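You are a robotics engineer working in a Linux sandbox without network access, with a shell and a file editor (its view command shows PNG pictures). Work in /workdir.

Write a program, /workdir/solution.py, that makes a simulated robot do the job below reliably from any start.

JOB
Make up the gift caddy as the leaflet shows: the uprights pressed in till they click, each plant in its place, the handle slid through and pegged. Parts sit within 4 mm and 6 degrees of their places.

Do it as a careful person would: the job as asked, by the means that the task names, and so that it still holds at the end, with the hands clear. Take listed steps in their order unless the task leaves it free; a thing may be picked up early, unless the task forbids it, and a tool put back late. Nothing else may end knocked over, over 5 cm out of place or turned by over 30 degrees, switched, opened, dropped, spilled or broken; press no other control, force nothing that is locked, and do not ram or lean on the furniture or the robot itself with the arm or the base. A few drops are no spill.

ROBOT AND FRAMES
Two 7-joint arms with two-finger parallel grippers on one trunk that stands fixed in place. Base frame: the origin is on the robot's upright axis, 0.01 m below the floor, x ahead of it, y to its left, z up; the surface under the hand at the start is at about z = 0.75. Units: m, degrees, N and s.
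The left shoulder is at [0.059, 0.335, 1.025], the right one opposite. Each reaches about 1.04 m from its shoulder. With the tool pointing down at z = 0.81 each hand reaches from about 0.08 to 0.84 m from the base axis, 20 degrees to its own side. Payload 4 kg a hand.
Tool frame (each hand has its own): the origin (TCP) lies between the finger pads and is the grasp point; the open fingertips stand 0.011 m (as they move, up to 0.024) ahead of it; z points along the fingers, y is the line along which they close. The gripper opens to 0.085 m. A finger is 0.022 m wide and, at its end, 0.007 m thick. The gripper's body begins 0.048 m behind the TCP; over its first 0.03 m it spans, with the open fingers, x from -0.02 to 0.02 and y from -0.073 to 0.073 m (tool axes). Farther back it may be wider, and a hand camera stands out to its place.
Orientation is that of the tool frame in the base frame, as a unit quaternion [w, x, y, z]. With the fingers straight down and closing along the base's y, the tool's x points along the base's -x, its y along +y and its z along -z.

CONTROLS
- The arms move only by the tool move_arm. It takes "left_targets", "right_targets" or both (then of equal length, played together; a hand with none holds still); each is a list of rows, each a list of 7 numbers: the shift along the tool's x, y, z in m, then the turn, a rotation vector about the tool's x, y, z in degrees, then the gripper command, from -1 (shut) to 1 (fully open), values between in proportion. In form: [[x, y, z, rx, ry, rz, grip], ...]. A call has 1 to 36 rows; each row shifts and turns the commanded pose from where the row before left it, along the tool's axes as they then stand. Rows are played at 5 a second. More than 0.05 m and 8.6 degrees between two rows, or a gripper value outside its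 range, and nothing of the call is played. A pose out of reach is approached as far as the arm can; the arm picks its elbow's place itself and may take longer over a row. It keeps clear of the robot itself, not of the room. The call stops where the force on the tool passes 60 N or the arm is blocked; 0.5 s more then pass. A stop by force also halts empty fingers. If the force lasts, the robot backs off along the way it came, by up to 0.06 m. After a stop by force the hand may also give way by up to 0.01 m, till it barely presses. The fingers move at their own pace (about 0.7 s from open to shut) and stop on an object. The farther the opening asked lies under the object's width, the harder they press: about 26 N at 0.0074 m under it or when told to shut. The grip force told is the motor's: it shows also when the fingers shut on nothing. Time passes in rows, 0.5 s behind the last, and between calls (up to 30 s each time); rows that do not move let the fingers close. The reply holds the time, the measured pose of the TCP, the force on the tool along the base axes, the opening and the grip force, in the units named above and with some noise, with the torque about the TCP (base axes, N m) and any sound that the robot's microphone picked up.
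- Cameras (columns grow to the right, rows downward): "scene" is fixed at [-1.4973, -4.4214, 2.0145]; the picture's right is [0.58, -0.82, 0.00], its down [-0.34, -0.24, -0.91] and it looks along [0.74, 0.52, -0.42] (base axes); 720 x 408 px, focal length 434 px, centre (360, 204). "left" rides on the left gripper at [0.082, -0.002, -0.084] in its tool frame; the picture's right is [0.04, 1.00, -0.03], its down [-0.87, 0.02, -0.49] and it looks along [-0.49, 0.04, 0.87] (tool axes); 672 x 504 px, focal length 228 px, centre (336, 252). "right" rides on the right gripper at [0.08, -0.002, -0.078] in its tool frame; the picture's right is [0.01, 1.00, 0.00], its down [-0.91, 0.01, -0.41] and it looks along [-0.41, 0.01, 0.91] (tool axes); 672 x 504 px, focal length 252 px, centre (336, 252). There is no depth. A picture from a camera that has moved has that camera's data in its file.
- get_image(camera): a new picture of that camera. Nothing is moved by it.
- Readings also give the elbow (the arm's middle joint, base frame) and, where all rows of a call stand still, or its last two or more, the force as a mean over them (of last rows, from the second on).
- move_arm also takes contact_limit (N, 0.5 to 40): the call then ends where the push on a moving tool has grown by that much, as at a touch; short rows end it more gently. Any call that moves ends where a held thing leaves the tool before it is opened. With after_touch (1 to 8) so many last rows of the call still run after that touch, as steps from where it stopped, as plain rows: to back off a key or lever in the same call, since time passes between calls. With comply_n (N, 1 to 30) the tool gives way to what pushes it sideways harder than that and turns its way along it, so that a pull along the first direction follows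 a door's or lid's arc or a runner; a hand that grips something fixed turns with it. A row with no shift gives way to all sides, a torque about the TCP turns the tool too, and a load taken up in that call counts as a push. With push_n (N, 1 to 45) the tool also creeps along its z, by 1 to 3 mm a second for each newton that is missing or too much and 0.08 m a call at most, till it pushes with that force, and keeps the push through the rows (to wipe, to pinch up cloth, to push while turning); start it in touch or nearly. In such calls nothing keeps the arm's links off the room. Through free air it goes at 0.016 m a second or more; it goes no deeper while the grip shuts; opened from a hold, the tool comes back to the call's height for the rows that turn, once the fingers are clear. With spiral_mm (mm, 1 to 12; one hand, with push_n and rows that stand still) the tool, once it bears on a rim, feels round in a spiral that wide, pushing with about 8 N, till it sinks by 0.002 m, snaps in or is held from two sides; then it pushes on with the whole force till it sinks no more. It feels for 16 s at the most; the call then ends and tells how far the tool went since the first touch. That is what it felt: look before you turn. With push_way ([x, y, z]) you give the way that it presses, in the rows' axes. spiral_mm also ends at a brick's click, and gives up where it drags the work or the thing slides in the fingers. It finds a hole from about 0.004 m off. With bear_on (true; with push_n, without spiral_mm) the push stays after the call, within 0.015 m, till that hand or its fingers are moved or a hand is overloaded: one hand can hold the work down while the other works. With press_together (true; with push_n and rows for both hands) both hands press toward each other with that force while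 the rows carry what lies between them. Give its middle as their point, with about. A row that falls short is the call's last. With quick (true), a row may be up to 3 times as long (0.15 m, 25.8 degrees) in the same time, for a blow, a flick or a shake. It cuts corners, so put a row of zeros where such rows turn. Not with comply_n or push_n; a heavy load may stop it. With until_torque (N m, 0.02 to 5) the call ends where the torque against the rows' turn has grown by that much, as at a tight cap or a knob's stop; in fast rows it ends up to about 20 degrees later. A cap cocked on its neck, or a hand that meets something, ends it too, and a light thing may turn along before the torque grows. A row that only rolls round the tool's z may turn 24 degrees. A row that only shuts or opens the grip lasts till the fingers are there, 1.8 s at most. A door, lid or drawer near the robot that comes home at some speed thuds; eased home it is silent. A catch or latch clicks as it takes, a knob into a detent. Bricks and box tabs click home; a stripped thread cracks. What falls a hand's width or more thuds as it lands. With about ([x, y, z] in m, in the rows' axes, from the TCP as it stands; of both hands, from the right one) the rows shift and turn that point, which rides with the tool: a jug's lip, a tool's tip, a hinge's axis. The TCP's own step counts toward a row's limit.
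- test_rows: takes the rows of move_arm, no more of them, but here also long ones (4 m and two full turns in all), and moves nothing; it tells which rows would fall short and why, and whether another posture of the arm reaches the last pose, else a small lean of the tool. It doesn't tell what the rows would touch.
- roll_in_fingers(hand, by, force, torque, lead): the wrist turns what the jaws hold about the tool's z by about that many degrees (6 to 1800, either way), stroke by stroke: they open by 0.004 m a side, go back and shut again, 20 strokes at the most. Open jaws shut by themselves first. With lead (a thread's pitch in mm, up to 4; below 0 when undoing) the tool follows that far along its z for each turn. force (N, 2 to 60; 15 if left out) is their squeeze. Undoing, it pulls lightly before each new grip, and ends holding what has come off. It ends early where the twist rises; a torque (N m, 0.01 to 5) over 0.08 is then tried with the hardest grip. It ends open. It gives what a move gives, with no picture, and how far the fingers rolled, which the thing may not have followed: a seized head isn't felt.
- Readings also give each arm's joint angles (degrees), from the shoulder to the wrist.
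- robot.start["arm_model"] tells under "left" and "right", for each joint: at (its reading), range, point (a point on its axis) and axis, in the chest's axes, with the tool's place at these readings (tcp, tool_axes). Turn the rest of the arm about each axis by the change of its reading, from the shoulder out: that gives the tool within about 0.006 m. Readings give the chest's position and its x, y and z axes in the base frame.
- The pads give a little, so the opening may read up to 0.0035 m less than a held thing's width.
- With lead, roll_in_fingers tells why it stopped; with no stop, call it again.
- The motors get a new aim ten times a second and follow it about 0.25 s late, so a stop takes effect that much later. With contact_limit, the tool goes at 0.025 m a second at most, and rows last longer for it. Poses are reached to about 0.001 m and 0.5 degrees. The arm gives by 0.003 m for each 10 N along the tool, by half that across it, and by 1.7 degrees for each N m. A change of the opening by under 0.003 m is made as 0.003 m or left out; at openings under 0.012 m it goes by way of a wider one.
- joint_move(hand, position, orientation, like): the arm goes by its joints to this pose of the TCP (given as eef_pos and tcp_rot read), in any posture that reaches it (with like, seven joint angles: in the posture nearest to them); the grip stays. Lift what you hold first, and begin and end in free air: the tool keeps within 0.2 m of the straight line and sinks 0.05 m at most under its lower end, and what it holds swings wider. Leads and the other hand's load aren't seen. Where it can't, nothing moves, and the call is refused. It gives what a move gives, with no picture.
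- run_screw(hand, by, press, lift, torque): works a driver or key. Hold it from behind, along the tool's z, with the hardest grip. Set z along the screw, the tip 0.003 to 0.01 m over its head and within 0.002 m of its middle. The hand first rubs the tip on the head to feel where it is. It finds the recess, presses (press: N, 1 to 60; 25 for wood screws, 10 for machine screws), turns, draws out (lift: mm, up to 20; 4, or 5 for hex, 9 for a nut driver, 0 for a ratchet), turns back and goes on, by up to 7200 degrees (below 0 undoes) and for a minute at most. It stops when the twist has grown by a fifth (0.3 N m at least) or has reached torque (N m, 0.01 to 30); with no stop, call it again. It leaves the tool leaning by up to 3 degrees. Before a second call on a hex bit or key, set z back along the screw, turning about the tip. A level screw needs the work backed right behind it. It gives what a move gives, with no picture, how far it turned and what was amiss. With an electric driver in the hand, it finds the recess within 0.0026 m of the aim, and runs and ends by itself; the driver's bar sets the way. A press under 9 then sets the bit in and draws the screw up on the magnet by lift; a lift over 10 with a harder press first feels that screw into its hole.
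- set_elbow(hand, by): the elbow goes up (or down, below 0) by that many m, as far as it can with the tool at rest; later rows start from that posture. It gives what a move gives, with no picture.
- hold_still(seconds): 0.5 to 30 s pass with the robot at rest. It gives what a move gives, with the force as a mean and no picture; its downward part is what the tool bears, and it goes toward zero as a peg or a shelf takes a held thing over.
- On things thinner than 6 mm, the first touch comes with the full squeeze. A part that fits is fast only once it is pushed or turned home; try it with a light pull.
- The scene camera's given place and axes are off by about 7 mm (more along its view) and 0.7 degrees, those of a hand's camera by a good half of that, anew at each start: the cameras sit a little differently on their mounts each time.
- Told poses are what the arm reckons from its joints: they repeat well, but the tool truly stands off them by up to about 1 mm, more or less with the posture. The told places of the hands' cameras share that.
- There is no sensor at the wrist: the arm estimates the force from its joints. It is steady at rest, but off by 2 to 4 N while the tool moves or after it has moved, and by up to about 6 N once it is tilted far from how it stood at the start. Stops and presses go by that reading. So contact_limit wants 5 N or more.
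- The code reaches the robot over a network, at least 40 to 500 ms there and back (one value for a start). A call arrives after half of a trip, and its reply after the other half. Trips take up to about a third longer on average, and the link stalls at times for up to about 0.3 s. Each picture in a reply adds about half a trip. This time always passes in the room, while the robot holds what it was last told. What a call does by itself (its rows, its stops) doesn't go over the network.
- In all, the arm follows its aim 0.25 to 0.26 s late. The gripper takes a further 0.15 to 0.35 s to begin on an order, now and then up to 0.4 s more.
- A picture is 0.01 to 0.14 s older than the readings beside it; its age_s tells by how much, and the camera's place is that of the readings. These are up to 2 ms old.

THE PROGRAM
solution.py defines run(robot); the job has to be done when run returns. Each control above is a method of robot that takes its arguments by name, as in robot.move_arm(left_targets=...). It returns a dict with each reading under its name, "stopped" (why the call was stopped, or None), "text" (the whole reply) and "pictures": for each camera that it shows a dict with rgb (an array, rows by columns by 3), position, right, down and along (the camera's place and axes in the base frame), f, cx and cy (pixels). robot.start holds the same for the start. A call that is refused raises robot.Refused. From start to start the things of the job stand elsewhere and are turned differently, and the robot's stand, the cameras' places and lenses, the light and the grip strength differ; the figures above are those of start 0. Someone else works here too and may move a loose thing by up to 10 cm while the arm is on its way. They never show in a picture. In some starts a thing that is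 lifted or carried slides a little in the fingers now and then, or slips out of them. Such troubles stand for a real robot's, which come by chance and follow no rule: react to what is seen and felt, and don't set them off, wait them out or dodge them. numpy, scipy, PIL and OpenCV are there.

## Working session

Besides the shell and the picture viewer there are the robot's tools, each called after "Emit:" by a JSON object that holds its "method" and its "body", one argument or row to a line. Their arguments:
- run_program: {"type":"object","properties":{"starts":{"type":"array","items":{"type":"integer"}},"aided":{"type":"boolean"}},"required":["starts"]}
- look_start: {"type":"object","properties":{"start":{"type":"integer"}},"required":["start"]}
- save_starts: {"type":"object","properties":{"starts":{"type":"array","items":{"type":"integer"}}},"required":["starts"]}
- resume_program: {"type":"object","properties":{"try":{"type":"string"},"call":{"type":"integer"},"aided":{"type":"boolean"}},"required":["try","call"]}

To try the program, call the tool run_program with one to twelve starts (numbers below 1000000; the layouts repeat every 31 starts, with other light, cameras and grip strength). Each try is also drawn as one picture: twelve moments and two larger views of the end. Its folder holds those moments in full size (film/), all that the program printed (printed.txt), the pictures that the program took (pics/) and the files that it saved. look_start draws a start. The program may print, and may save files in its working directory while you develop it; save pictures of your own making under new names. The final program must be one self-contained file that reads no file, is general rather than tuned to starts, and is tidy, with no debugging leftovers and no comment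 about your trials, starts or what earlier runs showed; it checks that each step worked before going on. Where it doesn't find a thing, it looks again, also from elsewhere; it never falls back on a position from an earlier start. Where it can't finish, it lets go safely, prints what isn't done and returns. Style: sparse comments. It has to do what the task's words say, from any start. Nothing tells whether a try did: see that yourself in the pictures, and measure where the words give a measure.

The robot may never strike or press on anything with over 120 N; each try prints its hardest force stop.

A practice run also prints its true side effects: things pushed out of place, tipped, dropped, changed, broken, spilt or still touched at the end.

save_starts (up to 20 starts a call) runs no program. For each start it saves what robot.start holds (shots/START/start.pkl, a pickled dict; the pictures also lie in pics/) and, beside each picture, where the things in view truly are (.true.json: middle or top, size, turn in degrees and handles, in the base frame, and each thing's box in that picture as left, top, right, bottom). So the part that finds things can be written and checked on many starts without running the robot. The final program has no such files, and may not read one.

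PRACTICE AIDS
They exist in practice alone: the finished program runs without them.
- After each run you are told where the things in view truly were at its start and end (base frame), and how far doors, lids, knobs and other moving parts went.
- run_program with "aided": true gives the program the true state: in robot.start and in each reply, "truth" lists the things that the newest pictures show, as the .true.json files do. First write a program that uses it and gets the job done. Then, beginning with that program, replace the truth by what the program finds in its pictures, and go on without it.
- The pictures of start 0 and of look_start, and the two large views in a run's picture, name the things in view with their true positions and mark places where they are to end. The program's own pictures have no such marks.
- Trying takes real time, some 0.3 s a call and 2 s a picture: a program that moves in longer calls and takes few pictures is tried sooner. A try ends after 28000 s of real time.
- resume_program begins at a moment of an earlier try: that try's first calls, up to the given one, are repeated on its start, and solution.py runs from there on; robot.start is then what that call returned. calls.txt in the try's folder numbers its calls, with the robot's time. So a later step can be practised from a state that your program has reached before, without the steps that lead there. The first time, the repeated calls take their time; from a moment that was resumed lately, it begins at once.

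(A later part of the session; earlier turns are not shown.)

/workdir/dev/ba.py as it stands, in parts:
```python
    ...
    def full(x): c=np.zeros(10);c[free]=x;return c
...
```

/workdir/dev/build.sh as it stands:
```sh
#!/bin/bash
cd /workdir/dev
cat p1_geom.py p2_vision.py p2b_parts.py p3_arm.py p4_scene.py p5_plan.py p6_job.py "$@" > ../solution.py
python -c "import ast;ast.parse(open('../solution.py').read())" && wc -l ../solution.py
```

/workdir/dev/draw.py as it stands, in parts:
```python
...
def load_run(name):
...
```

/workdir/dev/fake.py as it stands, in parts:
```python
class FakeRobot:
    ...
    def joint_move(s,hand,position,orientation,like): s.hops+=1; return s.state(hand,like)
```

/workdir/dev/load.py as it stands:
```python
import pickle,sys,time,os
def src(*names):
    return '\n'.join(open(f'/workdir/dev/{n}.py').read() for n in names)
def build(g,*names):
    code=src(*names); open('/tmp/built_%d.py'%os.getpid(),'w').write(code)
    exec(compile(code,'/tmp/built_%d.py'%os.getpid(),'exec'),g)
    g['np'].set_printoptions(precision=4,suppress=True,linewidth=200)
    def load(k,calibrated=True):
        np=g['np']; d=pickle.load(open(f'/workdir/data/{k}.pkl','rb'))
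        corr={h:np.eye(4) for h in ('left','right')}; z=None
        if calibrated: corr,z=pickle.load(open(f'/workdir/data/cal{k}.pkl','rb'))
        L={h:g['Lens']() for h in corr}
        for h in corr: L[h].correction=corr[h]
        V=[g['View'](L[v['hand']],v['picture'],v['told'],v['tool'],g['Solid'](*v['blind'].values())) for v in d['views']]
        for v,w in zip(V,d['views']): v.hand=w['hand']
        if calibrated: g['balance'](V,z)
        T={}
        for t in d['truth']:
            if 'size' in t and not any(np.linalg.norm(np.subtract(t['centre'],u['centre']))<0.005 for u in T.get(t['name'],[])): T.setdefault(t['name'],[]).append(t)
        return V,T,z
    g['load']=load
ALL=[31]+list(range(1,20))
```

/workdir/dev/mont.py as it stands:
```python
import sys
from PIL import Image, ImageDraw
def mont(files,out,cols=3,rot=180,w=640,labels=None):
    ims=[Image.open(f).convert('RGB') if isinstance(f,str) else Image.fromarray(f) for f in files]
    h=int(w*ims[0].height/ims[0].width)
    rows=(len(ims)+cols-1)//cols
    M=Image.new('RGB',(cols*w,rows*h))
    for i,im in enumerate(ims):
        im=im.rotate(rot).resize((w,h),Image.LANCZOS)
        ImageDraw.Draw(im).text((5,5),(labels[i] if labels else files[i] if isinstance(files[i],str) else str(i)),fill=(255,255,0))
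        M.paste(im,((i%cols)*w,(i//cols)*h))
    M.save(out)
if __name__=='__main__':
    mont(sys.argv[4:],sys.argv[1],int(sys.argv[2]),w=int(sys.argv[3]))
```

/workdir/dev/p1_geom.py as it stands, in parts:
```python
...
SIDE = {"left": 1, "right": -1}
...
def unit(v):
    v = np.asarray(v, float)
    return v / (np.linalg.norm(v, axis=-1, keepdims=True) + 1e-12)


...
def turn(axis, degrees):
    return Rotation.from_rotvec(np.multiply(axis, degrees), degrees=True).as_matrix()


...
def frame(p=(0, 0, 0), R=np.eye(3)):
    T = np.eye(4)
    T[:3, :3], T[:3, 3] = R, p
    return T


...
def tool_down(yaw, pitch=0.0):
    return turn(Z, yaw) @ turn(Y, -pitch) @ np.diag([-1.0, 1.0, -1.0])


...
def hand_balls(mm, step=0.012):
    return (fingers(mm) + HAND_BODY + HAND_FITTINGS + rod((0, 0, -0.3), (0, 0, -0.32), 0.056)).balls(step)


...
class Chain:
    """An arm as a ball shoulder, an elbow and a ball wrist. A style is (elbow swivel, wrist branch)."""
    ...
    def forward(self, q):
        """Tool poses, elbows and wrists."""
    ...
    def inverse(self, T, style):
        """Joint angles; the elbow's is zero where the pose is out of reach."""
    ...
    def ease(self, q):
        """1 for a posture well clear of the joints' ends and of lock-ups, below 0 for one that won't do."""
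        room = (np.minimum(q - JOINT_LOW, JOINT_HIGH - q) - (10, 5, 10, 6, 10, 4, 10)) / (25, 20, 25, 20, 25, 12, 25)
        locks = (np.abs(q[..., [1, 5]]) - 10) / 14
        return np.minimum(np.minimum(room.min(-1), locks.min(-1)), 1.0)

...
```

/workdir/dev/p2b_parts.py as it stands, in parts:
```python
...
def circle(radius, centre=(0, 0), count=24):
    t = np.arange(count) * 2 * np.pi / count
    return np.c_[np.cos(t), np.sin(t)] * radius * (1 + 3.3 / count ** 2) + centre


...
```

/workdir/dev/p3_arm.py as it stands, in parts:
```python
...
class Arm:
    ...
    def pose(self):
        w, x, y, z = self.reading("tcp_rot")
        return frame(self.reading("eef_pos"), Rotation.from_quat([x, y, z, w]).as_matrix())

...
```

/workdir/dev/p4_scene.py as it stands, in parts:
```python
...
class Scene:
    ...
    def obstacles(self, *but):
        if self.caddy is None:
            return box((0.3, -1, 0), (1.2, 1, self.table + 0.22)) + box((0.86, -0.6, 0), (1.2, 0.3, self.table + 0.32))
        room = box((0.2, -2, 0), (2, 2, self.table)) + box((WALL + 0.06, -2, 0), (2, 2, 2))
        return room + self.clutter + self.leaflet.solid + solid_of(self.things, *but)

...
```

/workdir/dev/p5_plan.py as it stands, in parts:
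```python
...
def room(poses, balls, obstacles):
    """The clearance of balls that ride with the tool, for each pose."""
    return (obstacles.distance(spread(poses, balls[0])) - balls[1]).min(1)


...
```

```bash
cd /workdir/dev; python - <<'EOF'
import pickle,numpy as np
D=pickle.load(open('/workdir/runs/034_start41/views.pkl','rb'))
for d in D:
    if 405<d['n']<445: print(d['n'],d['hand'],d['pose'][:3,3].round(3),[(t['name'][-5:],np.round(t['centre'],3).tolist()) for t in d['truth'] if t['name'] in('plant caddy','handle bar')])
EOF
sed -n 416,427p ../runs/034_start41/calls.txt | tr '\n' ';'; grep -B8 "^421 .*PLAN" ../runs/034_start41/log.txt | cut -c1-150; cat show.py; python show.py 034_start62 95 100 107
```

```text
406 right [ 0.633 -0.058  1.008] [('caddy', [0.688, -0.124, 0.768]), ('e bar', [0.552, -0.156, 0.757])]
410 left [0.642 0.036 0.888] [('caddy', [0.688, -0.124, 0.768]), ('e bar', [0.552, -0.156, 0.757])]
421 right [ 0.634 -0.055  1.008] [('caddy', [0.688, -0.124, 0.768]), ('e bar', [0.552, -0.156, 0.757])]
426 left [ 0.544 -0.001  0.926] [('caddy', [0.703, -0.153, 0.768]), ('e bar', [0.552, -0.156, 0.757])]
429 left [ 0.544 -0.002  0.815] [('caddy', [0.703, -0.153, 0.768]), ('e bar', [0.552, -0.156, 0.757])]
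442 right [ 0.619 -0.037  1.   ] [('caddy', [0.703, -0.153, 0.768]), ('e bar', [0.653, 0.179, 0.922])]
416 699.1 s move_arm;417 701.4 s move_arm;418 702.5 s move_arm;419 704.3 s move_arm;420 705.5 s move_arm;421 705.5 s get_image;422 710.0 s joint_move;423 718.2 s joint_move;424 720.3 s joint_move;425 721.0 s move_arm;426 721.1 s get_image;427 722.8 s move_arm;410 690 refit caddy q0.77 d [-0.3 -0.0 -0.0] [-0.0 0.0 -0.1] err [-0.9 -0.3 0.0] tilt 0
410 690 in hand purple heather q0.74 d [2.2 1.4 0.2] [1.6 -1.4 -0.8] err [-0.9 -0.5 -0.2] tilt 1
410 690 miss [-2.1 -1.3] 150.9
415 696 poise [0.1 0.3 -0.3]
416 699 feel False 4.239 [-1.5 -0.8 6.0]
416 699 down 0.531
421 706 refit caddy q0.81 d [-0.5 0.5 0.2] [0.0 0.0 0.2] err [-1.5 0.2 0.3] tilt 0
421 706 check purple heather 1 1
421 706 PLAN left handle [551.2 -156.0] w16 lean -12 short 0 worth 5.5 seat [0.0 0.0 165.5]
from load import *
from mont import mont
build(globals(),'p1_geom','p2_vision','p2b_parts','p3_arm','p4_scene','draw')
R=load_run(sys.argv[1]); ims=[]; N=[]
for a in sys.argv[2:]:
    n=int(a.rstrip('zpt')); n=min(R,key=lambda k:abs(k-n)); v=R[n]; S=v.scene; N.append(str(n))
    things=S.things if S.caddy and 'p' not in a else []
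    zoom=3*a.count('z')
    if zoom: ims.append(crop(v,overlay(v,things,zoom=zoom),v.held.point(BAR_END*(v.held.shape is BAR),0,0) if v.held else carry(v.tool,(0,0,.03)),zoom,(330/zoom,246/zoom)))
    else: ims.append(overlay(v,things))
mont(ims,'/tmp/m.png',min(3,len(ims)) if len(ims)!=4 else 2,w=660 if len(ims)<5 else 520,labels=N,rot=0)
```

View /tmp/m.png

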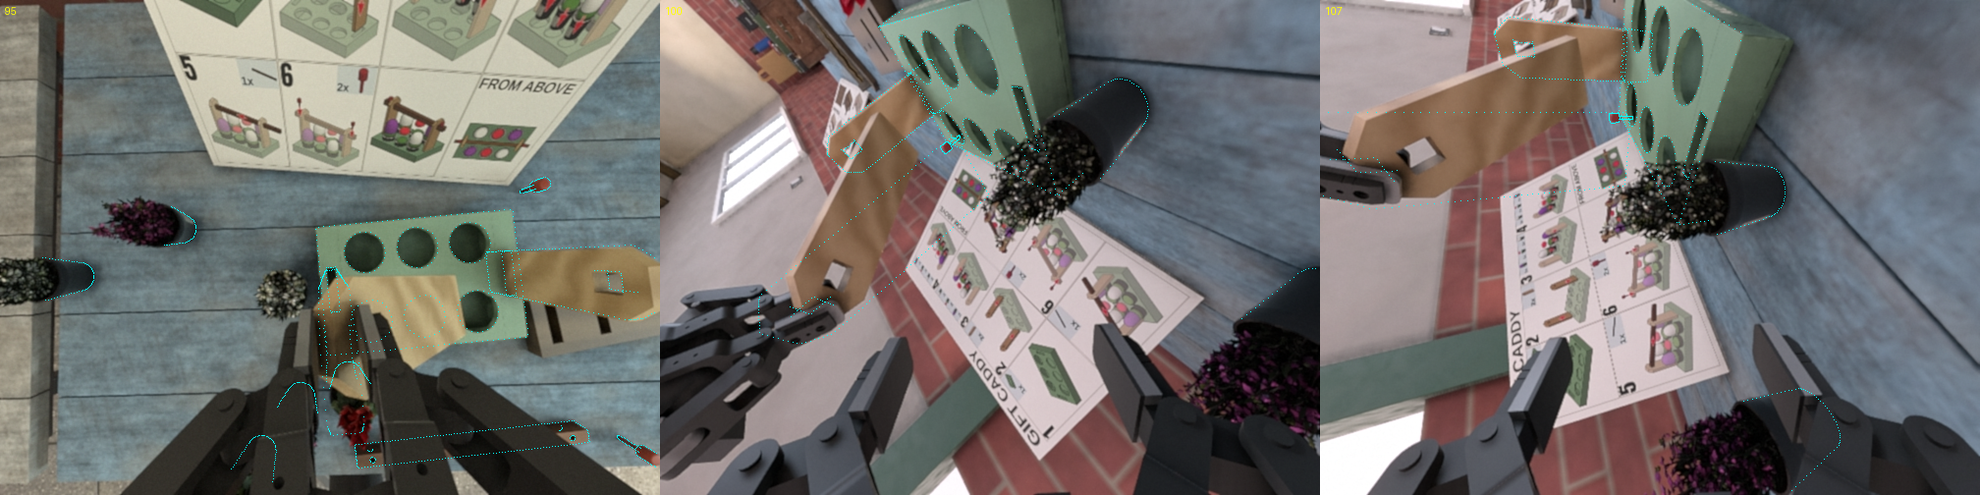

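```bash
cd /workdir/runs; ls 034_start41 034_start41/film; ls 034_start41/pics | sed -n 1,4p; for r in 034_start*; do awk -v r=$r '$4=="joint_move" && $2-t>6 && p=="joint_move"{printf "%s:%d:%.1f ", r,$1,$2-t} {t=$2;p=$4}' $r/calls.txt; done
```

```text
034_start41:
calls.txt
film
film.png
log.txt
pics
printed.txt
solution.py
views.pkl

034_start41/film:
00_0s.png
01_36s.png
02_108s.png
03_138s.png
04_195s.png
05_270s.png
06_378s.png
07_522s.png
08_736s.png
09_875s.png
10_1025s.png
11_1187s.png
000_left.json
000_left.png
000_right.json
000_right.png
034_start36:4:7.3 034_start36:29:10.3 034_start36:48:6.5 034_start36:314:6.3 034_start36:315:8.3 034_start37:26:12.3 034_start37:45:9.5 034_start37:156:10.9 034_start37:210:8.1 034_start37:309:6.5 034_start37:441:7.6 034_start37:539:13.7 034_start38:6:6.6 034_start38:29:13.7 034_start38:48:8.0 034_start38:207:6.6 034_start38:222:6.3 034_start38:256:6.8 034_start38:419:11.1 034_start38:440:9.8 034_start38:472:10.5 034_start38:505:6.5 034_start38:526:8.8 034_start38:546:6.5 034_start38:564:6.7 034_start38:565:7.4 034_start38:679:8.0 034_start41:26:12.0 034_start41:45:8.0 034_start41:245:7.2 034_start41:309:8.1 034_start41:331:7.9 034_start41:383:6.1 034_start41:423:8.2 034_start41:581:10.0 034_start41:641:6.3 034_start42:4:7.4 034_start42:28:12.9 034_start42:47:9.7 034_start42:368:8.7 034_start42:405:8.9 034_start42:466:11.1 034_start44:4:7.5 034_start44:28:12.9 034_start44:47:9.1 034_start44:223:10.2 034_start44:279:10.6 034_start44:325:9.5 034_start44:512:8.2 034_start44:513:6.5 034_start44:556:9.3 034_start44:576:6.4 034_start44:601:11.4 034_start44:620:8.3 034_start44:643:6.5 034_start44:644:7.9 034_start45:4:7.5 034_start45:28:12.8 034_start45:47:9.7 034_start46:27:9.7 034_start46:209:8.6 034_start46:282:8.6 034_start46:446:6.3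 034_start46:451:7.4 034_start46:550:6.5 034_start46:551:6.6 034_start49:26:12.0 034_start49:45:8.1 034_start49:315:6.7 034_start49:462:8.4 034_start62:27:9.6 034_start62:46:8.0 034_start62:132:11.4 034_start62:154:6.5 034_start62:155:6.4 034_start62:211:13.4 034_start62:230:9.7 034_start62:267:6.4 034_start62:322:7.0 034_start62:324:6.1 034_start62:508:6.9 034_start62:509:8.0 034_start63:26:12.1 034_start63:45:7.7 034_start63:320:9.7 034_start63:370:8.9 034_start63:488:8.7 034_start66:26:12.1 034_start66:218:7.8 034_start66:267:10.8 034_start66:341:8.8 034_start66:374:7.2 034_start66:389:6.9 034_start66:395:8.6 034_start66:434:7.9 034_start66:467:6.7 
```

```bash
cd /workdir; cat > solution.py <<'EOF'
def run(robot):
    s=robot.start
    print([s[h+k] for h in ('left','right') for k in ('_joint angles','_eef_pos','_grip_width')])
    for c in ('scene','left'):
        print([t['centre'] for t in robot.get_image(camera=c).get('truth',[]) if 'caddy' in t['name']])
EOF
cp solution.py dev/x_peek.py
```

```text
(no output)
```

Emit:
{"method": "resume_program", "body": {
  "try": "034_start41",
  "call": 423,
  "aided": true
}}

```text
start 41: the program ran to its end; ended at 718 s after 2 calls; force stops 0; side effects: none; picture: runs/035_start41/film.png
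truly, at the start (base frame, m): plant caddy middle [0.687, -0.124, 0.768], turned -84.0 degrees; mini heather middle [0.546, 0.281, 0.821], turned 6.0 degrees; mini cyclamen middle [0.882, 0.236, 0.809], turned -84.0 degrees; mini heather middle [0.483, 0.123, 0.818], turned 136.0 degrees; mini heather middle [0.729, 0.332, 0.818], turned -112.0 degrees; mini cyclamen middle [0.649, 0.057, 0.809], turned -143.0 degrees; mini heather middle [0.666, 0.195, 0.821], turned 105.0 degrees; handle peg middle [0.717, -0.382, 0.77], turned -146.0 degrees; handle peg middle [0.776, -0.388, 0.77], turned 88.0 degrees; handle bar middle [0.552, -0.156, 0.757], turned -87.0 degrees; handle upright middle [0.634, -0.372, 0.851], turned 88.0 degrees; handle upright middle [0.631, -0.441, 0.851], turned 88.0 degrees
truly, at the end (base frame, m): plant caddy middle [0.703, -0.153, 0.768], turned -87.0 degrees; mini heather middle [0.652, -0.084, 0.827], turned -2.0 degrees; mini cyclamen middle [0.657, -0.155, 0.816], turned -81.0 degrees; mini heather middle [0.745, -0.079, 0.824], turned 94.0 degrees; mini heather middle [0.661, -0.228, 0.824], turned 173.0 degrees; mini cyclamen middle [0.75, -0.149, 0.816], turned -155.0 degrees; mini heather middle [0.753, -0.221, 0.827], turned 125.0 degrees; handle bar middle [0.552, -0.156, 0.757], turned -87.0 degrees; handle upright middle [0.709, -0.273, 0.853], turned 93.0 degrees; handle upright middle [0.697, -0.033, 0.853], turned 93.0 degrees
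truly, parts that move: card punnet right front ear turns from 90 (shut) to 0 (open) degrees: 0 at the start, 0 to 0 on the way, 0 at the end; card punnet right inner wall turns from 90 (shut) to 0 (open) degrees: -0 at the start, -0 to -0 on the way, -0 at the end; card punnet right outer wall turns from 90 (shut) to 0 (open) degrees: 0 at the start, 0 to 0 on the way, 0 at the end; card punnet right back ear turns from 90 (shut) to 0 (open) degrees: -0 at the start, -0 to -0 on the way, -0 at the end
[[15.5, 28.8, -11.3, 64.6, -2.4, 73.4, -98.8], [0.5843, 0.0713, 1.0807], 0.0848, [-32.2, 21.2, 43.8, 75.1, -14.5, 89.2, 44.2], [0.28, -0.7201, 1.1], 0.0853]
[[0.703, -0.153, 0.768]]
[[0.703, -0.153, 0.768]]
```

```bash
cd /workdir/dev; cat > /tmp/t.py <<'EOF'
from load import *
build(globals(),'p1_geom','p2_vision','p2b_parts','p3_arm','p4_scene','p5_plan','draw')
R=load_run('034_start41'); v=R[410]; S=R[421].scene
for h,n,m,goal in (('left',410,421,[15.5, 28.8, -11.3, 64.6, -2.4, 73.4, -98.8]),('right',421,None,[-32.2, 21.2, 43.8, 75.1, -14.5, 89.2, 44.2])):
    ch=Chain(SIDE[h],np.array([.059,.333*SIDE[h],1.025])); P=R[n].d['pose']
    st=np.array(list(itertools.product(range(-35,75,5),(1,-1))),float); q=ch.inverse(P[None],st); T,e,w=ch.forward(q)
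    if m:
        B=R[m].blind; el=B.centre[-2]-B.axes[-2][:,2]*B.half[-2][2]; ks=np.argsort(np.linalg.norm(e-el,axis=1))[:2]
    else: ks=[18]
    for k in ks:
        Q=np.linspace(q[k],goal,40); TT=ch.forward(Q)[0]; print(h,q[k].round(),ch.ease(q[k]).round(2)); print((room(TT,hand_balls(85,0.012),S.obstacles())*1000).round().astype(int))
EOF
PYTHONPATH=. python /tmp/t.py
```

```text
Traceback (most recent call last):
  File "/tmp/t.py", line 2, in <module>
    build(globals(),'p1_geom','p2_vision','p2b_parts','p3_arm','p4_scene','p5_plan','draw')
    ~~~~~^^^^^^^^^^^^^^^^^^^^^^^^^^^^^^^^^^^^^^^^^^^^^^^^^^^^^^^^^^^^^^^^^^^^^^^^^^^^^^^^^^
  File "/workdir/dev/load.py", line 6, in build
    exec(compile(code,'/tmp/built_%d.py'%os.getpid(),'exec'),g)
    ~~~~^^^^^^^^^^^^^^^^^^^^^^^^^^^^^^^^^^^^^^^^^^^^^^^^^^^^^^^
  File "/tmp/built_3136.py", line 7, in <module>
    import cv2
ModuleNotFoundError: No module named 'cv2'
```

```bash
cd /workdir/dev; python - < /tmp/t.py
```

```text
left [   1.   50.  -13.  114. -134.   50. -134.] 1.0
[26 11 -2  2 15 12 11 17 25 33 41 44 44 44 44 44 44 44 44 44 44 44 44 44 44 44 44 44 44 44 44 44 44 44 44 44 44 44 44 44]
left [  1.  50. -13. 114.  46. -50.  46.] 1.0
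[26 26 24 24 27 29 32 34 37 39 42 44 44 44 44 44 44 44 44 44 44 44 44 44 44 44 44 44 44 44 44 44 44 44 44 44 44 44 44 44]
right [  3.  40. -15.  67. -25.  64.  77.] 1.0
[44 44 44 44 44 44 40 34 36 44 44 44 44 44 44 44 44 44 44 44 44 44 44 44 44 44 44 44 44 44 44 44 44 44 44 44 44 44 44 44]
```

```bash
cd /workdir; cat > solution.py <<'EOF'
def run(robot):
    s=robot.start
    def peek(s):
        print(s['time_s'],[s['left'+k] for k in ('_joint angles','_eef_pos','_tcp_rot')],[t['centre'] for t in robot.get_image(camera='scene').get('truth',[]) if 'caddy' in t['name']])
    peek(s)
    peek(robot.move_arm(left_targets=[[0,0,-0.02,0,0,0,1]]*5))
    peek(robot.hold_still(seconds=10))
    peek(robot.joint_move(hand='left',position=[0.5843, 0.0713, 1.0807],orientation=[0,0,1,0]))
EOF
```

```text
(no output)
```

Emit:
{"method": "resume_program", "body": {
  "try": "034_start41",
  "call": 422,
  "aided": true
}}

```text
start 41: the program ran to its end; ended at 731 s after 7 calls; force stops 0; side effects: none; picture: runs/036_start41/film.png
truly, at the start (base frame, m): plant caddy middle [0.687, -0.124, 0.768], turned -84.0 degrees; mini heather middle [0.546, 0.281, 0.821], turned 6.0 degrees; mini cyclamen middle [0.882, 0.236, 0.809], turned -84.0 degrees; mini heather middle [0.483, 0.123, 0.818], turned 136.0 degrees; mini heather middle [0.729, 0.332, 0.818], turned -112.0 degrees; mini cyclamen middle [0.649, 0.057, 0.809], turned -143.0 degrees; mini heather middle [0.666, 0.195, 0.821], turned 105.0 degrees; handle peg middle [0.717, -0.382, 0.77], turned -146.0 degrees; handle peg middle [0.776, -0.388, 0.77], turned 88.0 degrees; handle bar middle [0.552, -0.156, 0.757], turned -87.0 degrees; handle upright middle [0.634, -0.372, 0.851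], turned 88.0 degrees; handle upright middle [0.631, -0.441, 0.851], turned 88.0 degrees
truly, at the end (base frame, m): plant caddy middle [0.695, -0.136, 0.768], turned -85.0 degrees; mini heather middle [0.642, -0.069, 0.827], turned 0.0 degrees; mini cyclamen middle [0.648, -0.141, 0.816], turned -79.0 degrees; mini heather middle [0.734, -0.06, 0.824], turned 96.0 degrees; mini heather middle [0.656, -0.213, 0.824], turned 176.0 degrees; mini cyclamen middle [0.742, -0.131, 0.816], turned -153.0 degrees; mini heather middle [0.748, -0.203, 0.827], turned 127.0 degrees; handle peg middle [0.717, -0.382, 0.77], turned -146.0 degrees; handle peg middle [0.776, -0.388, 0.77], turned 88.0 degrees; handle bar middle [0.552, -0.156, 0.757], turned -87.0 degrees; handle upright middle [0.705, -0.256, 0.853], turned 95.0 degrees; handle upright middle [0.684, -0.016, 0.853], turned 96.0 degrees
truly, parts that move: card punnet right front ear turns from 90 (shut) to 0 (open) degrees: 0 at the start, 0 to 0 on the way, 0 at the end; card punnet right inner wall turns from 90 (shut) to 0 (open) degrees: -0 at the start, -0 to -0 on the way, -0 at the end; card punnet right outer wall turns from 90 (shut) to 0 (open) degrees: 0 at the start, 0 to 0 on the way, 0 at the end; card punnet right back ear turns from 90 (shut) to 0 (open) degrees: -0 at the start, -0 to -0 on the way, -0 at the end
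710.0 [[0.0, 50.3, -13.7, 113.9, 46.5, -49.7, 46.4], [0.6421, 0.0355, 0.8878], [0.0, -0.516, 0.644, -0.565]] [[0.688, -0.124, 0.768]]
711.6 [[-10.2, 41.9, -12.8, 126.3, 55.5, -54.6, 45.6], [0.5834, 0.1084, 0.9244], [0.0, -0.516, 0.643, -0.565]] [[0.688, -0.124, 0.768]]
722.3 [[-10.2, 42.0, -12.9, 126.2, 55.6, -54.5, 45.6], [0.5838, 0.1083, 0.9243], [0.0, -0.516, 0.644, -0.565]] [[0.688, -0.124, 0.768]]
731.0 [[15.5, 43.6, -32.2, 40.1, 21.7, 100.3, 144.1], [0.5843, 0.0719, 1.0803], [-0.002, 0.001, 1.0, -0.002]] [[0.695, -0.136, 0.768]]
```

```bash
cd /workdir/dev; python - <<'EOF'
from load import *
build(globals(),'p1_geom','p2_vision','p2b_parts','p3_arm','p4_scene','p5_plan','draw')
R=load_run('034_start41'); S=R[421].scene
ch=Chain(1,np.array([.059,.333,1.025]))
for a,b in (([-10.2, 42.0, -12.9, 126.2, 55.6, -54.5, 45.6],[15.5, 43.6, -32.2, 40.1, 21.7, 100.3, 144.1]),([0.0, 50.3, -13.7, 113.9, 46.5, -49.7, 46.4],[15.5, 28.8, -11.3, 64.6, -2.4, 73.4, -98.8])):
    TT=ch.forward(np.linspace(a,b,40))[0]; print((room(TT,hand_balls(85,0.012),S.obstacles())*1000).round().astype(int)); print(TT[:24:2,:3,3].T.round(3))
print([(t.shape.name,t.pose[:3,3].round(3)) for t in S.fitted])
EOF
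```

```text
[44 44 44 44 44 44 44 44 44 44 44 44 44 44 44 44 44 44 44 44 44 44 44 44 44 44 44 44 44 44 44 44 44 44 44 44 44 44 44 44]
[[0.584 0.611 0.637 0.662 0.684 0.705 0.722 0.735 0.745 0.751 0.753 0.75 ]
 [0.112 0.115 0.119 0.124 0.128 0.132 0.135 0.138 0.139 0.139 0.137 0.134]
 [0.923 0.907 0.896 0.889 0.886 0.885 0.888 0.893 0.901 0.91  0.92  0.932]]
[30 29 28 28 31 33 36 38 41 43 44 44 44 44 44 44 44 44 44 44 44 44 44 44 44 44 44 44 44 44 44 44 44 44 44 44 44 44 44 44]
[[0.643 0.664 0.683 0.7   0.714 0.726 0.735 0.74  0.743 0.743 0.74  0.734]
 [0.04  0.05  0.061 0.073 0.084 0.095 0.105 0.114 0.121 0.126 0.129 0.131]
 [0.886 0.881 0.878 0.877 0.879 0.883 0.889 0.896 0.905 0.915 0.926 0.937]]
[('upright', array([ 0.675, -0.005,  0.753])), ('upright', array([ 0.7  , -0.244,  0.753])), ('white heather', array([ 0.726, -0.047,  0.753])), ('red cyclamen', array([ 0.734, -0.119,  0.753])), ('purple heather', array([ 0.741, -0.191,  0.753])), ('purple heather', array([ 0.633, -0.057,  0.753])), ('red cyclamen', array([ 0.641, -0.129,  0.753])), ('white heather', array([ 0.648, -0.201,  0.753]))]
```

```bash
cd /workdir/runs; ls 036_start41/film 035_start41/film | tr '\n' ' '
```

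```text
035_start41/film: 00_0s.png 01_22s.png 02_62s.png 03_116s.png 04_145s.png 05_182s.png 06_243s.png 07_303s.png 08_378s.png 09_469s.png 10_630s.png 11_718s.png  036_start41/film: 00_0s.png 01_22s.png 02_68s.png 03_123s.png 04_154s.png 05_217s.png 06_270s.png 07_378s.png 08_469s.png 09_598s.png 10_722s.png 11_731s.png 
```

View /workdir/runs/036_start41/film.png

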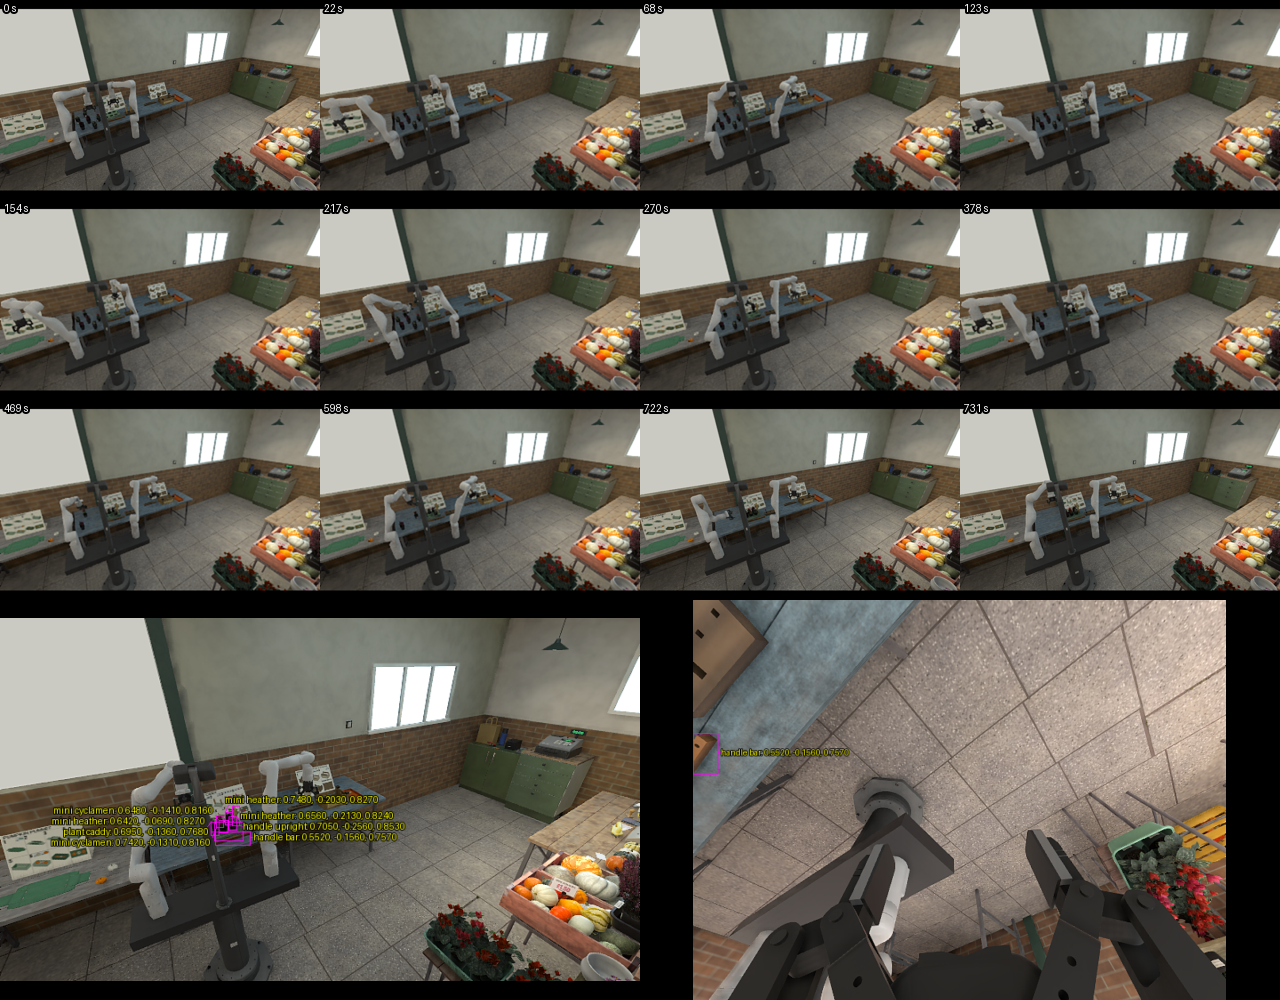

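```bash
cd /workdir; cat dev/p1_geom.py > solution.py; cat >> solution.py <<'EOF'
def run(robot):
    s=robot.start; ch=Chain(1,np.array([.059,.333,1.025])); t=[s['time_s']]
    def go(q,peek=False):
        T=ch.forward(q)[0]; x,y,z,w=Rotation.from_matrix(T[:3,:3]).as_quat()
        try: r=robot.joint_move(hand='left',position=T[:3,3].tolist(),orientation=[w,x,y,z],like=list(map(float,q)))
        except robot.Refused as e: print('refused',e); return
        print('%.1f'%(r['time_s']-t[0]),np.abs(np.array(r['left_joint angles'])-q).max().round(),r['stopped'],peek and [u['centre'] for u in robot.get_image(camera='scene').get('truth',[]) if 'caddy' in u['name']],end='; '); t[0]=r['time_s']
        return r
    a=np.array(s['left_joint angles']); b=np.array([15.5, 28.8, -11.3, 64.6, -2.4, 73.4, -98.8])
    for k,q in enumerate(np.linspace(a,b,9)[1:]): r=go(q,k%2)
    r=go(a,True); print([k for k in r if 'left' not in k and 'right' not in k], r['text'][:150])
    r=go(b,True)
EOF
```

```text
(no output)
```

Emit:
{"method": "resume_program", "body": {
  "try": "034_start41",
  "call": 422,
  "aided": true
}}

```text
start 41: the program ran to its end; ended at 742 s after 16 calls; force stops 0; side effects: none; picture: runs/037_start41/film.png
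truly, at the start (base frame, m): plant caddy middle [0.687, -0.124, 0.768], turned -84.0 degrees; mini heather middle [0.546, 0.281, 0.821], turned 6.0 degrees; mini cyclamen middle [0.882, 0.236, 0.809], turned -84.0 degrees; mini heather middle [0.483, 0.123, 0.818], turned 136.0 degrees; mini heather middle [0.729, 0.332, 0.818], turned -112.0 degrees; mini cyclamen middle [0.649, 0.057, 0.809], turned -143.0 degrees; mini heather middle [0.666, 0.195, 0.821], turned 105.0 degrees; handle peg middle [0.717, -0.382, 0.77], turned -146.0 degrees; handle peg middle [0.776, -0.388, 0.77], turned 88.0 degrees; handle bar middle [0.552, -0.156, 0.757], turned -87.0 degrees; handle upright middle [0.634, -0.372, 0.851], turned 88.0 degrees; handle upright middle [0.631, -0.441, 0.851], turned 88.0 degrees
truly, at the end (base frame, m): plant caddy middle [0.688, -0.124, 0.768], turned -84.0 degrees; mini heather middle [0.634, -0.058, 0.827], turned 1.0 degrees; mini cyclamen middle [0.642, -0.129, 0.816], turned -78.0 degrees; mini heather middle [0.726, -0.048, 0.824], turned 97.0 degrees; mini heather middle [0.65, -0.201, 0.824], turned 177.0 degrees; mini cyclamen middle [0.735, -0.118, 0.816], turned -152.0 degrees; mini heather middle [0.742, -0.19, 0.827], turned 128.0 degrees; handle bar middle [0.552, -0.156, 0.757], turned -87.0 degrees; handle upright middle [0.7, -0.244, 0.853], turned 96.0 degrees; handle upright middle [0.676, -0.004, 0.853], turned 96.0 degrees
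1.6 1.0 None 0; 1.7 2.0 None [[0.688, -0.124, 0.768]]; 1.8 4.0 None 0; 1.6 2.0 None [[0.688, -0.124, 0.768]]; 1.8 2.0 None 0; 1.7 3.0 None [[0.688, -0.124, 0.768]]; 1.8 2.0 None 0; 1.7 1.0 None [[0.688, -0.124, 0.768]]; 9.4 1.0 None [[0.688, -0.124, 0.768]]; ['stopped', 'text', 'time_s', 'chest position', 'chest axes', 'truth', 'pictures'] time_s: 733.1
left_eef_pos: [0.6428, 0.0398, 0.886]
left_tcp_rot: [0.0, -0.517, 0.644, -0.563]
left_contact_force: [-2.1, 1.0, 0.9]
left_wrist_torque:
8.3 3.0 None [[0.688, -0.124, 0.768]];
```

```bash
cd /workdir; cat dev/p1_geom.py > solution.py; cat >> solution.py <<'EOF'
def run(robot):
    s=robot.start; ch=Chain(1,np.array([.059,.333,1.025])); t=[s['time_s']]
    def go(q,p,peek=True):
        T=ch.forward(q)[0]; x,y,z,w=Rotation.from_matrix(T[:3,:3]).as_quat()
        try: r=robot.joint_move(hand='left',position=list(map(float,p)),orientation=[w,x,y,z],like=list(map(float,q)))
        except robot.Refused as e: print('refused',e); return
        i=robot.get_image(camera='scene')
        print('%.1f'%(r['time_s']-t[0]),np.abs(np.array(r['left_joint angles'])-q).max().round(),r['stopped'],peek and [u['centre'] for u in i.get('truth',[]) if 'caddy' in u['name']],end='; '); t[0]=i['time_s']
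        return r
    a=np.array(s['left_joint angles']); b=np.array([15.5, 28.8, -11.3, 64.6, -2.4, 73.4, -98.8]); pa=np.array(s['left_eef_pos']); pb=np.array([0.5843,0.0713,1.0807])
    r=go(b,pb); print(r['text'][-200:]); go(a,pa); go(b,pb); go(a,pa+(0,0.004,-0.002)); go(b,ch.forward(b)[0][:3,3])
EOF
```

```text
(no output)
```

Emit:
{"method": "resume_program", "body": {
  "try": "034_start41",
  "call": 422,
  "aided": true
}}

```text
start 41: the program crashed; ended at 718 s after 2 calls; force stops 0; side effects: none; picture: runs/038_start41/film.png
truly, at the start (base frame, m): plant caddy middle [0.687, -0.124, 0.768], turned -84.0 degrees; mini heather middle [0.546, 0.281, 0.821], turned 6.0 degrees; mini cyclamen middle [0.882, 0.236, 0.809], turned -84.0 degrees; mini heather middle [0.483, 0.123, 0.818], turned 136.0 degrees; mini heather middle [0.729, 0.332, 0.818], turned -112.0 degrees; mini cyclamen middle [0.649, 0.057, 0.809], turned -143.0 degrees; mini heather middle [0.666, 0.195, 0.821], turned 105.0 degrees; handle peg middle [0.717, -0.382, 0.77], turned -146.0 degrees; handle peg middle [0.776, -0.388, 0.77], turned 88.0 degrees; handle bar middle [0.552, -0.156, 0.757], turned -87.0 degrees; handle upright middle [0.634, -0.372, 0.851], turned 88.0 degrees; handle upright middle [0.631, -0.441, 0.851], turned 88.0 degrees
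truly, at the end (base frame, m): plant caddy middle [0.688, -0.124, 0.768], turned -84.0 degrees; mini heather middle [0.633, -0.058, 0.827], turned 1.0 degrees; mini cyclamen middle [0.642, -0.13, 0.816], turned -78.0 degrees; mini heather middle [0.726, -0.048, 0.824], turned 97.0 degrees; mini heather middle [0.65, -0.202, 0.824], turned 177.0 degrees; mini cyclamen middle [0.735, -0.118, 0.816], turned -152.0 degrees; mini heather middle [0.742, -0.19, 0.827], turned 129.0 degrees; handle bar middle [0.552, -0.156, 0.757], turned -87.0 degrees; handle upright middle [0.7, -0.244, 0.853], turned 96.0 degrees; handle upright middle [0.675, -0.005, 0.853], turned 97.0 degrees
8.0 3.0 None [[0.688, -0.124, 0.768]]; Traceback (most recent call last):
  File "<frozen runpy>", line 203, in _run_module_as_main
  File "<frozen runpy>", line 88, in _run_code
  File "solution.py", line 289, in run
    r=go(b,pb); print(r['text'][-200:]); go(a,pa); go(b,pb); go(a,pa+(0,0.004,-0.002)); go(b,ch.forward(b)[0][:3,3])
  File "solution.py", line 286, in go
    print('%.1f'%(r['time_s']-t[0]),np.abs(np.array(r['left_joint angles'])-q).max().round(),r['stopped'],peek and [u['centre'] for u in i.get('truth',[]) if 'caddy' in u['name']],end='; '); t[0]=i['time_s']
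                                                                                                                                                                                                    ~^^^^^^^^^^
KeyError: 'time_s'
```

```bash
cd /workdir; cat > solution.py <<'EOF'
def run(robot):
    s=robot.start
    def peek(s):
        print(s['time_s'],[s['left'+k] for k in ('_joint angles','_eef_pos')],[t['centre'] for t in robot.get_image(camera='scene').get('truth',[]) if 'caddy' in t['name']])
    peek(s)
    peek(robot.move_arm(left_targets=[[0,0,-0.027,0,0,0,1]]*5))
    peek(robot.hold_still(seconds=10))
    peek(robot.joint_move(hand='left',position=[0.5843, 0.1013, 1.0807],orientation=[0,0,1,0]))
    peek(robot.joint_move(hand='left',position=[0.5838, 0.1083, 0.9243],orientation=[0.0, -0.516, 0.644, -0.565],like=[-10.2, 42.0, -12.9, 126.2, 55.6, -54.5, 45.6]))
    peek(robot.joint_move(hand='left',position=[0.5843, 0.0713, 1.0807],orientation=[0,0,1,0]))
    peek(robot.joint_move(hand='left',position=[0.5938, 0.0883, 0.9243],orientation=[0.0, -0.516, 0.644, -0.565],like=[-10.2, 42.0, -12.9, 126.2, 55.6, -54.5, 45.6]))
    peek(robot.joint_move(hand='left',position=[0.5943, 0.0513, 1.0807],orientation=[0,0,1,0]))
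EOF
```

```text
(no output)
```

Emit:
{"method": "resume_program", "body": {
  "try": "034_start41",
  "call": 422,
  "aided": true
}}

```text
start 41: the program ran to its end; ended at 768 s after 15 calls; force stops 0; side effects: none; picture: runs/039_start41/film.png
truly, at the start (base frame, m): plant caddy middle [0.687, -0.124, 0.768], turned -84.0 degrees; mini heather middle [0.546, 0.281, 0.821], turned 6.0 degrees; mini cyclamen middle [0.882, 0.236, 0.809], turned -84.0 degrees; mini heather middle [0.483, 0.123, 0.818], turned 136.0 degrees; mini heather middle [0.729, 0.332, 0.818], turned -112.0 degrees; mini cyclamen middle [0.649, 0.057, 0.809], turned -143.0 degrees; mini heather middle [0.666, 0.195, 0.821], turned 105.0 degrees; handle peg middle [0.717, -0.382, 0.77], turned -146.0 degrees; handle peg middle [0.776, -0.388, 0.77], turned 88.0 degrees; handle bar middle [0.552, -0.156, 0.757], turned -87.0 degrees; handle upright middle [0.634, -0.372, 0.851], turned 88.0 degrees; handle upright middle [0.631, -0.441, 0.851], turned 88.0 degrees
truly, at the end (base frame, m): plant caddy middle [0.691, -0.135, 0.768], turned -84.0 degrees; mini heather middle [0.636, -0.069, 0.827], turned 1.0 degrees; mini cyclamen middle [0.645, -0.14, 0.816], turned -77.0 degrees; mini heather middle [0.729, -0.058, 0.824], turned 97.0 degrees; mini heather middle [0.654, -0.213, 0.824], turned 177.0 degrees; mini cyclamen middle [0.738, -0.129, 0.816], turned -152.0 degrees; mini heather middle [0.745, -0.2, 0.827], turned 129.0 degrees; handle bar middle [0.552, -0.156, 0.757], turned -87.0 degrees; handle upright middle [0.704, -0.255, 0.853], turned 96.0 degrees; handle upright middle [0.678, -0.015, 0.853], turned 97.0 degrees
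710.0 [[0.0, 50.3, -13.7, 113.9, 46.5, -49.7, 46.4], [0.6421, 0.0355, 0.8878]] [[0.688, -0.124, 0.768]]
711.8 [[-14.5, 39.1, -12.3, 129.5, 60.2, -56.0, 44.4], [0.5638, 0.134, 0.9364]] [[0.688, -0.124, 0.768]]
722.5 [[-14.6, 39.1, -12.4, 129.5, 60.3, -55.9, 44.3], [0.5638, 0.1342, 0.9367]] [[0.688, -0.124, 0.768]]
733.8 [[10.7, 41.6, -35.4, 45.1, 23.0, 98.2, 144.8], [0.5843, 0.1012, 1.0807]] [[0.688, -0.124, 0.768]]
743.0 [[-10.7, 42.0, -13.6, 126.1, 55.6, -54.0, 45.9], [0.5835, 0.1085, 0.9239]] [[0.688, -0.124, 0.768]]
751.6 [[15.3, 43.5, -33.1, 40.7, 22.6, 99.8, 143.4], [0.5845, 0.0712, 1.0802]] [[0.688, -0.124, 0.768]]
761.2 [[-8.1, 42.5, -14.7, 124.2, 52.3, -52.0, 45.9], [0.5941, 0.0879, 0.9244]] [[0.691, -0.135, 0.768]]
768.2 [[30.4, 44.2, 9.7, 34.2, 173.3, -101.8, -25.0], [0.594, 0.0515, 1.0805]] [[0.691, -0.135, 0.768]]
```

```bash
cd /workdir; cat dev/p1_geom.py > solution.py; cat >> solution.py <<'EOF'
import pickle
def run(robot):
    s=robot.start; ch=Chain(1,np.array([.059,.333,1.025])); rng=np.random.default_rng(int(s['left_eef_pos'][0]*1e4)); out=[]
    robot.joint_move(hand='right',position=[0.28,-0.72,1.1],orientation=[0,0,1,0])
    P=np.array([frame(rng.uniform((.35,-.1,1.08),(.75,.5,1.25)),tool_down(rng.uniform(0,360),rng.uniform(0,85))@turn(Z,rng.uniform(0,360))) for _ in range(3000)])
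    Q=ch.inverse(P,ch.STYLES[rng.integers(0,16,3000)]); Q=Q[ch.ease(Q)>0]
    a=np.array(s['left_joint angles'])
    for n in range(220):
        B=Q[rng.integers(0,len(Q),300)]; B=a+(B-a)*(1 if n%3 else rng.uniform(0.2,1)); 
        p=ch.forward(a+np.linspace(0,1,9)[:,None]*(B-a)[:,None])[0][...,:3,3]; ok=(p[:,-1,2]>1.08)&(ch.ease(B)>-0.1); p=p-p[:,:1]; line=unit(p[:,-1:])
        al=np.clip((p*line).sum(-1),0,np.linalg.norm(p[:,-1:],axis=-1)); ok&=(np.linalg.norm(p-al[...,None]*line,axis=-1).max(-1)<0.17)&(p[...,2].min(-1)>np.minimum(p[:,-1,2],0)-0.035)
        if n%4==1 and (ok&(B[:,5]*a[5]<0)).any(): ok&=B[:,5]*a[5]<0
        if not ok.any(): continue
        b=B[ok][0]; T=ch.forward(b)[0]; x,y,z,w=Rotation.from_matrix(T[:3,:3]).as_quat()
        t=robot.hold_still(seconds=0.5)['time_s']
        try: r=robot.joint_move(hand='left',position=T[:3,3].tolist(),orientation=[w,x,y,z],like=b.tolist())
        except robot.Refused as e: out.append((a,b,None,None,str(e))); continue
        c=np.array(r['left_joint angles']); out.append((a,b,c,r['time_s']-t,r['stopped'])); a=c
    pickle.dump(out,open('hops.pkl','wb'))
EOF
cp solution.py dev/x_hops.py
```

```text
(no output)
```

Emit:
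{"method": "run_program", "body": {
  "starts": [41,36],
  "aided": true
}}

```text
start 41: the program ran to its end; ended at 1781 s after 441 calls; force stops 0; side effects: none; picture: runs/040_start41/film.png
truly, at the start (base frame, m): plant caddy middle [0.687, -0.124, 0.768], turned -84.0 degrees; mini heather middle [0.546, 0.281, 0.821], turned 6.0 degrees; mini cyclamen middle [0.882, 0.236, 0.809], turned -84.0 degrees; mini heather middle [0.483, 0.123, 0.818], turned 136.0 degrees; mini heather middle [0.729, 0.332, 0.818], turned -112.0 degrees; mini cyclamen middle [0.649, 0.057, 0.809], turned -143.0 degrees; mini heather middle [0.666, 0.195, 0.821], turned 105.0 degrees; handle peg middle [0.717, -0.382, 0.77], turned -146.0 degrees; handle peg middle [0.776, -0.388, 0.77], turned 88.0 degrees; handle bar middle [0.552, -0.156, 0.757], turned -87.0 degrees; handle upright middle [0.634, -0.372, 0.851], turned 88.0 degrees; handle upright middle [0.631, -0.441, 0.851], turned 88.0 degrees
truly, at the end (base frame, m): plant caddy middle [0.687, -0.124, 0.768], turned -84.0 degrees; mini heather middle [0.546, 0.281, 0.821], turned 6.0 degrees; mini cyclamen middle [0.882, 0.236, 0.809], turned -84.0 degrees; mini heather middle [0.483, 0.123, 0.818], turned 136.0 degrees; mini cyclamen middle [0.649, 0.057, 0.809], turned -143.0 degrees; mini heather middle [0.666, 0.195, 0.821], turned 105.0 degrees; handle peg middle [0.717, -0.382, 0.77], turned -146.0 degrees; handle peg middle [0.776, -0.388, 0.77], turned 88.0 degrees; handle bar middle [0.552, -0.156, 0.757], turned -87.0 degrees; handle upright middle [0.634, -0.372, 0.851], turned 88.0 degrees; handle upright middle [0.631, -0.441, 0.851], turned 88.0 degrees; baby pumpkin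 middle [0.594, 0.598, 0.768], turned -70.0 degrees
truly, parts that move: card punnet right inner wall turns from 90 (shut) to 0 (open) degrees: -0 at the start, -0 to -0 on the way, -0 at the end

start 36: the program ran to its end; ended at 1696 s after 441 calls; force stops 0; side effects: none; picture: runs/040_start36/film.png
truly, at the start (base frame, m): plant caddy middle [0.532, -0.196, 0.753], turned 86.0 degrees; mini heather middle [0.666, 0.136, 0.806], turned 52.0 degrees; mini cyclamen middle [0.497, 0.081, 0.795], turned -98.0 degrees; mini heather middle [0.553, 0.019, 0.803], turned 137.0 degrees; mini heather middle [0.683, 0.216, 0.803], turned 109.0 degrees; mini cyclamen middle [0.395, 0.076, 0.795], turned 10.0 degrees; mini heather middle [0.492, 0.192, 0.806], turned 60.0 degrees; handle peg middle [0.407, -0.66, 0.755], turned 146.0 degrees; handle peg middle [0.455, -0.613, 0.755], turned -52.0 degrees; handle bar middle [0.401, -0.133, 0.743], turned 75.0 degrees; handle upright middle [0.62, -0.406, 0.837], turned 53.0 degrees; handle upright middle [0.578, -0.461, 0.837], turned 53.0 degrees; parts holder middle [0.572, -0.469, 0.746], turned -127.0 degrees; leaflet middle [0.862, -0.158, 0.872], turned -105.0 degrees
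truly, at the end (base frame, m): plant caddy middle [0.532, -0.196, 0.753], turned 86.0 degrees; mini heather middle [0.666, 0.136, 0.806], turned 52.0 degrees; mini cyclamen middle [0.497, 0.081, 0.795], turned -98.0 degrees; mini heather middle [0.553, 0.019, 0.803], turned 137.0 degrees; mini heather middle [0.683, 0.216, 0.803], turned 109.0 degrees; mini cyclamen middle [0.395, 0.076, 0.795], turned 10.0 degrees; mini heather middle [0.492, 0.192, 0.806], turned 60.0 degrees; handle peg middle [0.407, -0.66, 0.755], turned 146.0 degrees; handle peg middle [0.455, -0.613, 0.755], turned -52.0 degrees; handle bar middle [0.401, -0.133, 0.743], turned 75.0 degrees; handle upright middle [0.62, -0.406, 0.837], turned 53.0 degrees; handle upright middle [0.578, -0.461, 0.837], turned 53.0 degrees; corner cap middle [0.338, -1.077, 0.85], turned -96.0 degrees
truly, parts that move: card punnet right inner wall turns from 90 (shut) to 0 (open) degrees: -0 at the start, -0 to -0 on the way, -0 at the end
```

```bash
cd /workdir/dev; ./build.sh debug.py; cat > t_hops.py <<'EOF'
from load import *
build(globals(),'p1_geom')
ch=Chain(1,np.array([.059,.333,1.025]))
H=sum((pickle.load(open(f'/workdir/runs/040_start{k}/hops.pkl','rb')) for k in (41,36)),[])
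print(len(H),{h[4][:90] for h in H if h[4]},sum(h[2] is None for h in H))
H=[h for h in H if h[2] is not None]
A,B,C,t=[np.array([h[i] for h in H]) for i in range(4)]
Q=A[:,None]+np.linspace(0,1,41)[:,None]*(C-A)[:,None]; T=ch.forward(Q)[0]
dq=np.abs(C-A).max(1); dp=np.linalg.norm(np.diff(T[...,:3,3],axis=1),axis=-1)
dr=np.degrees(np.arccos(np.clip((np.einsum('nkij,nkij->nk',T[:,1:,:3,:3],T[:,:-1,:3,:3])-1)/2,-1,1)))
flip=A[:,5]*C[:,5]<0; miss=np.abs(B-C).max(1)
if __name__=='__main__':
    print('miss',np.percentile(miss,[50,90,95,99,100]))
    im=np.full((420,1260,3),255,np.uint8)
    for k,x in enumerate((dq/360,dp.sum(1),dr.sum(1)/500)):
        for xi,ti,f in zip(x,t,flip): cv2.circle(im,(int(420*k+10+xi*400),int(410-ti*20)),2,(0,0,255) if f else (255,0,0),-1)
    cv2.imwrite('/tmp/m.png',im)
EOF
python t_hops.py
```

```text
2213 ../solution.py
440 {'it found no way there; nothing moved'} 5
miss [ 3.1165  6.2868  7.5916 12.3032 13.2268]
```

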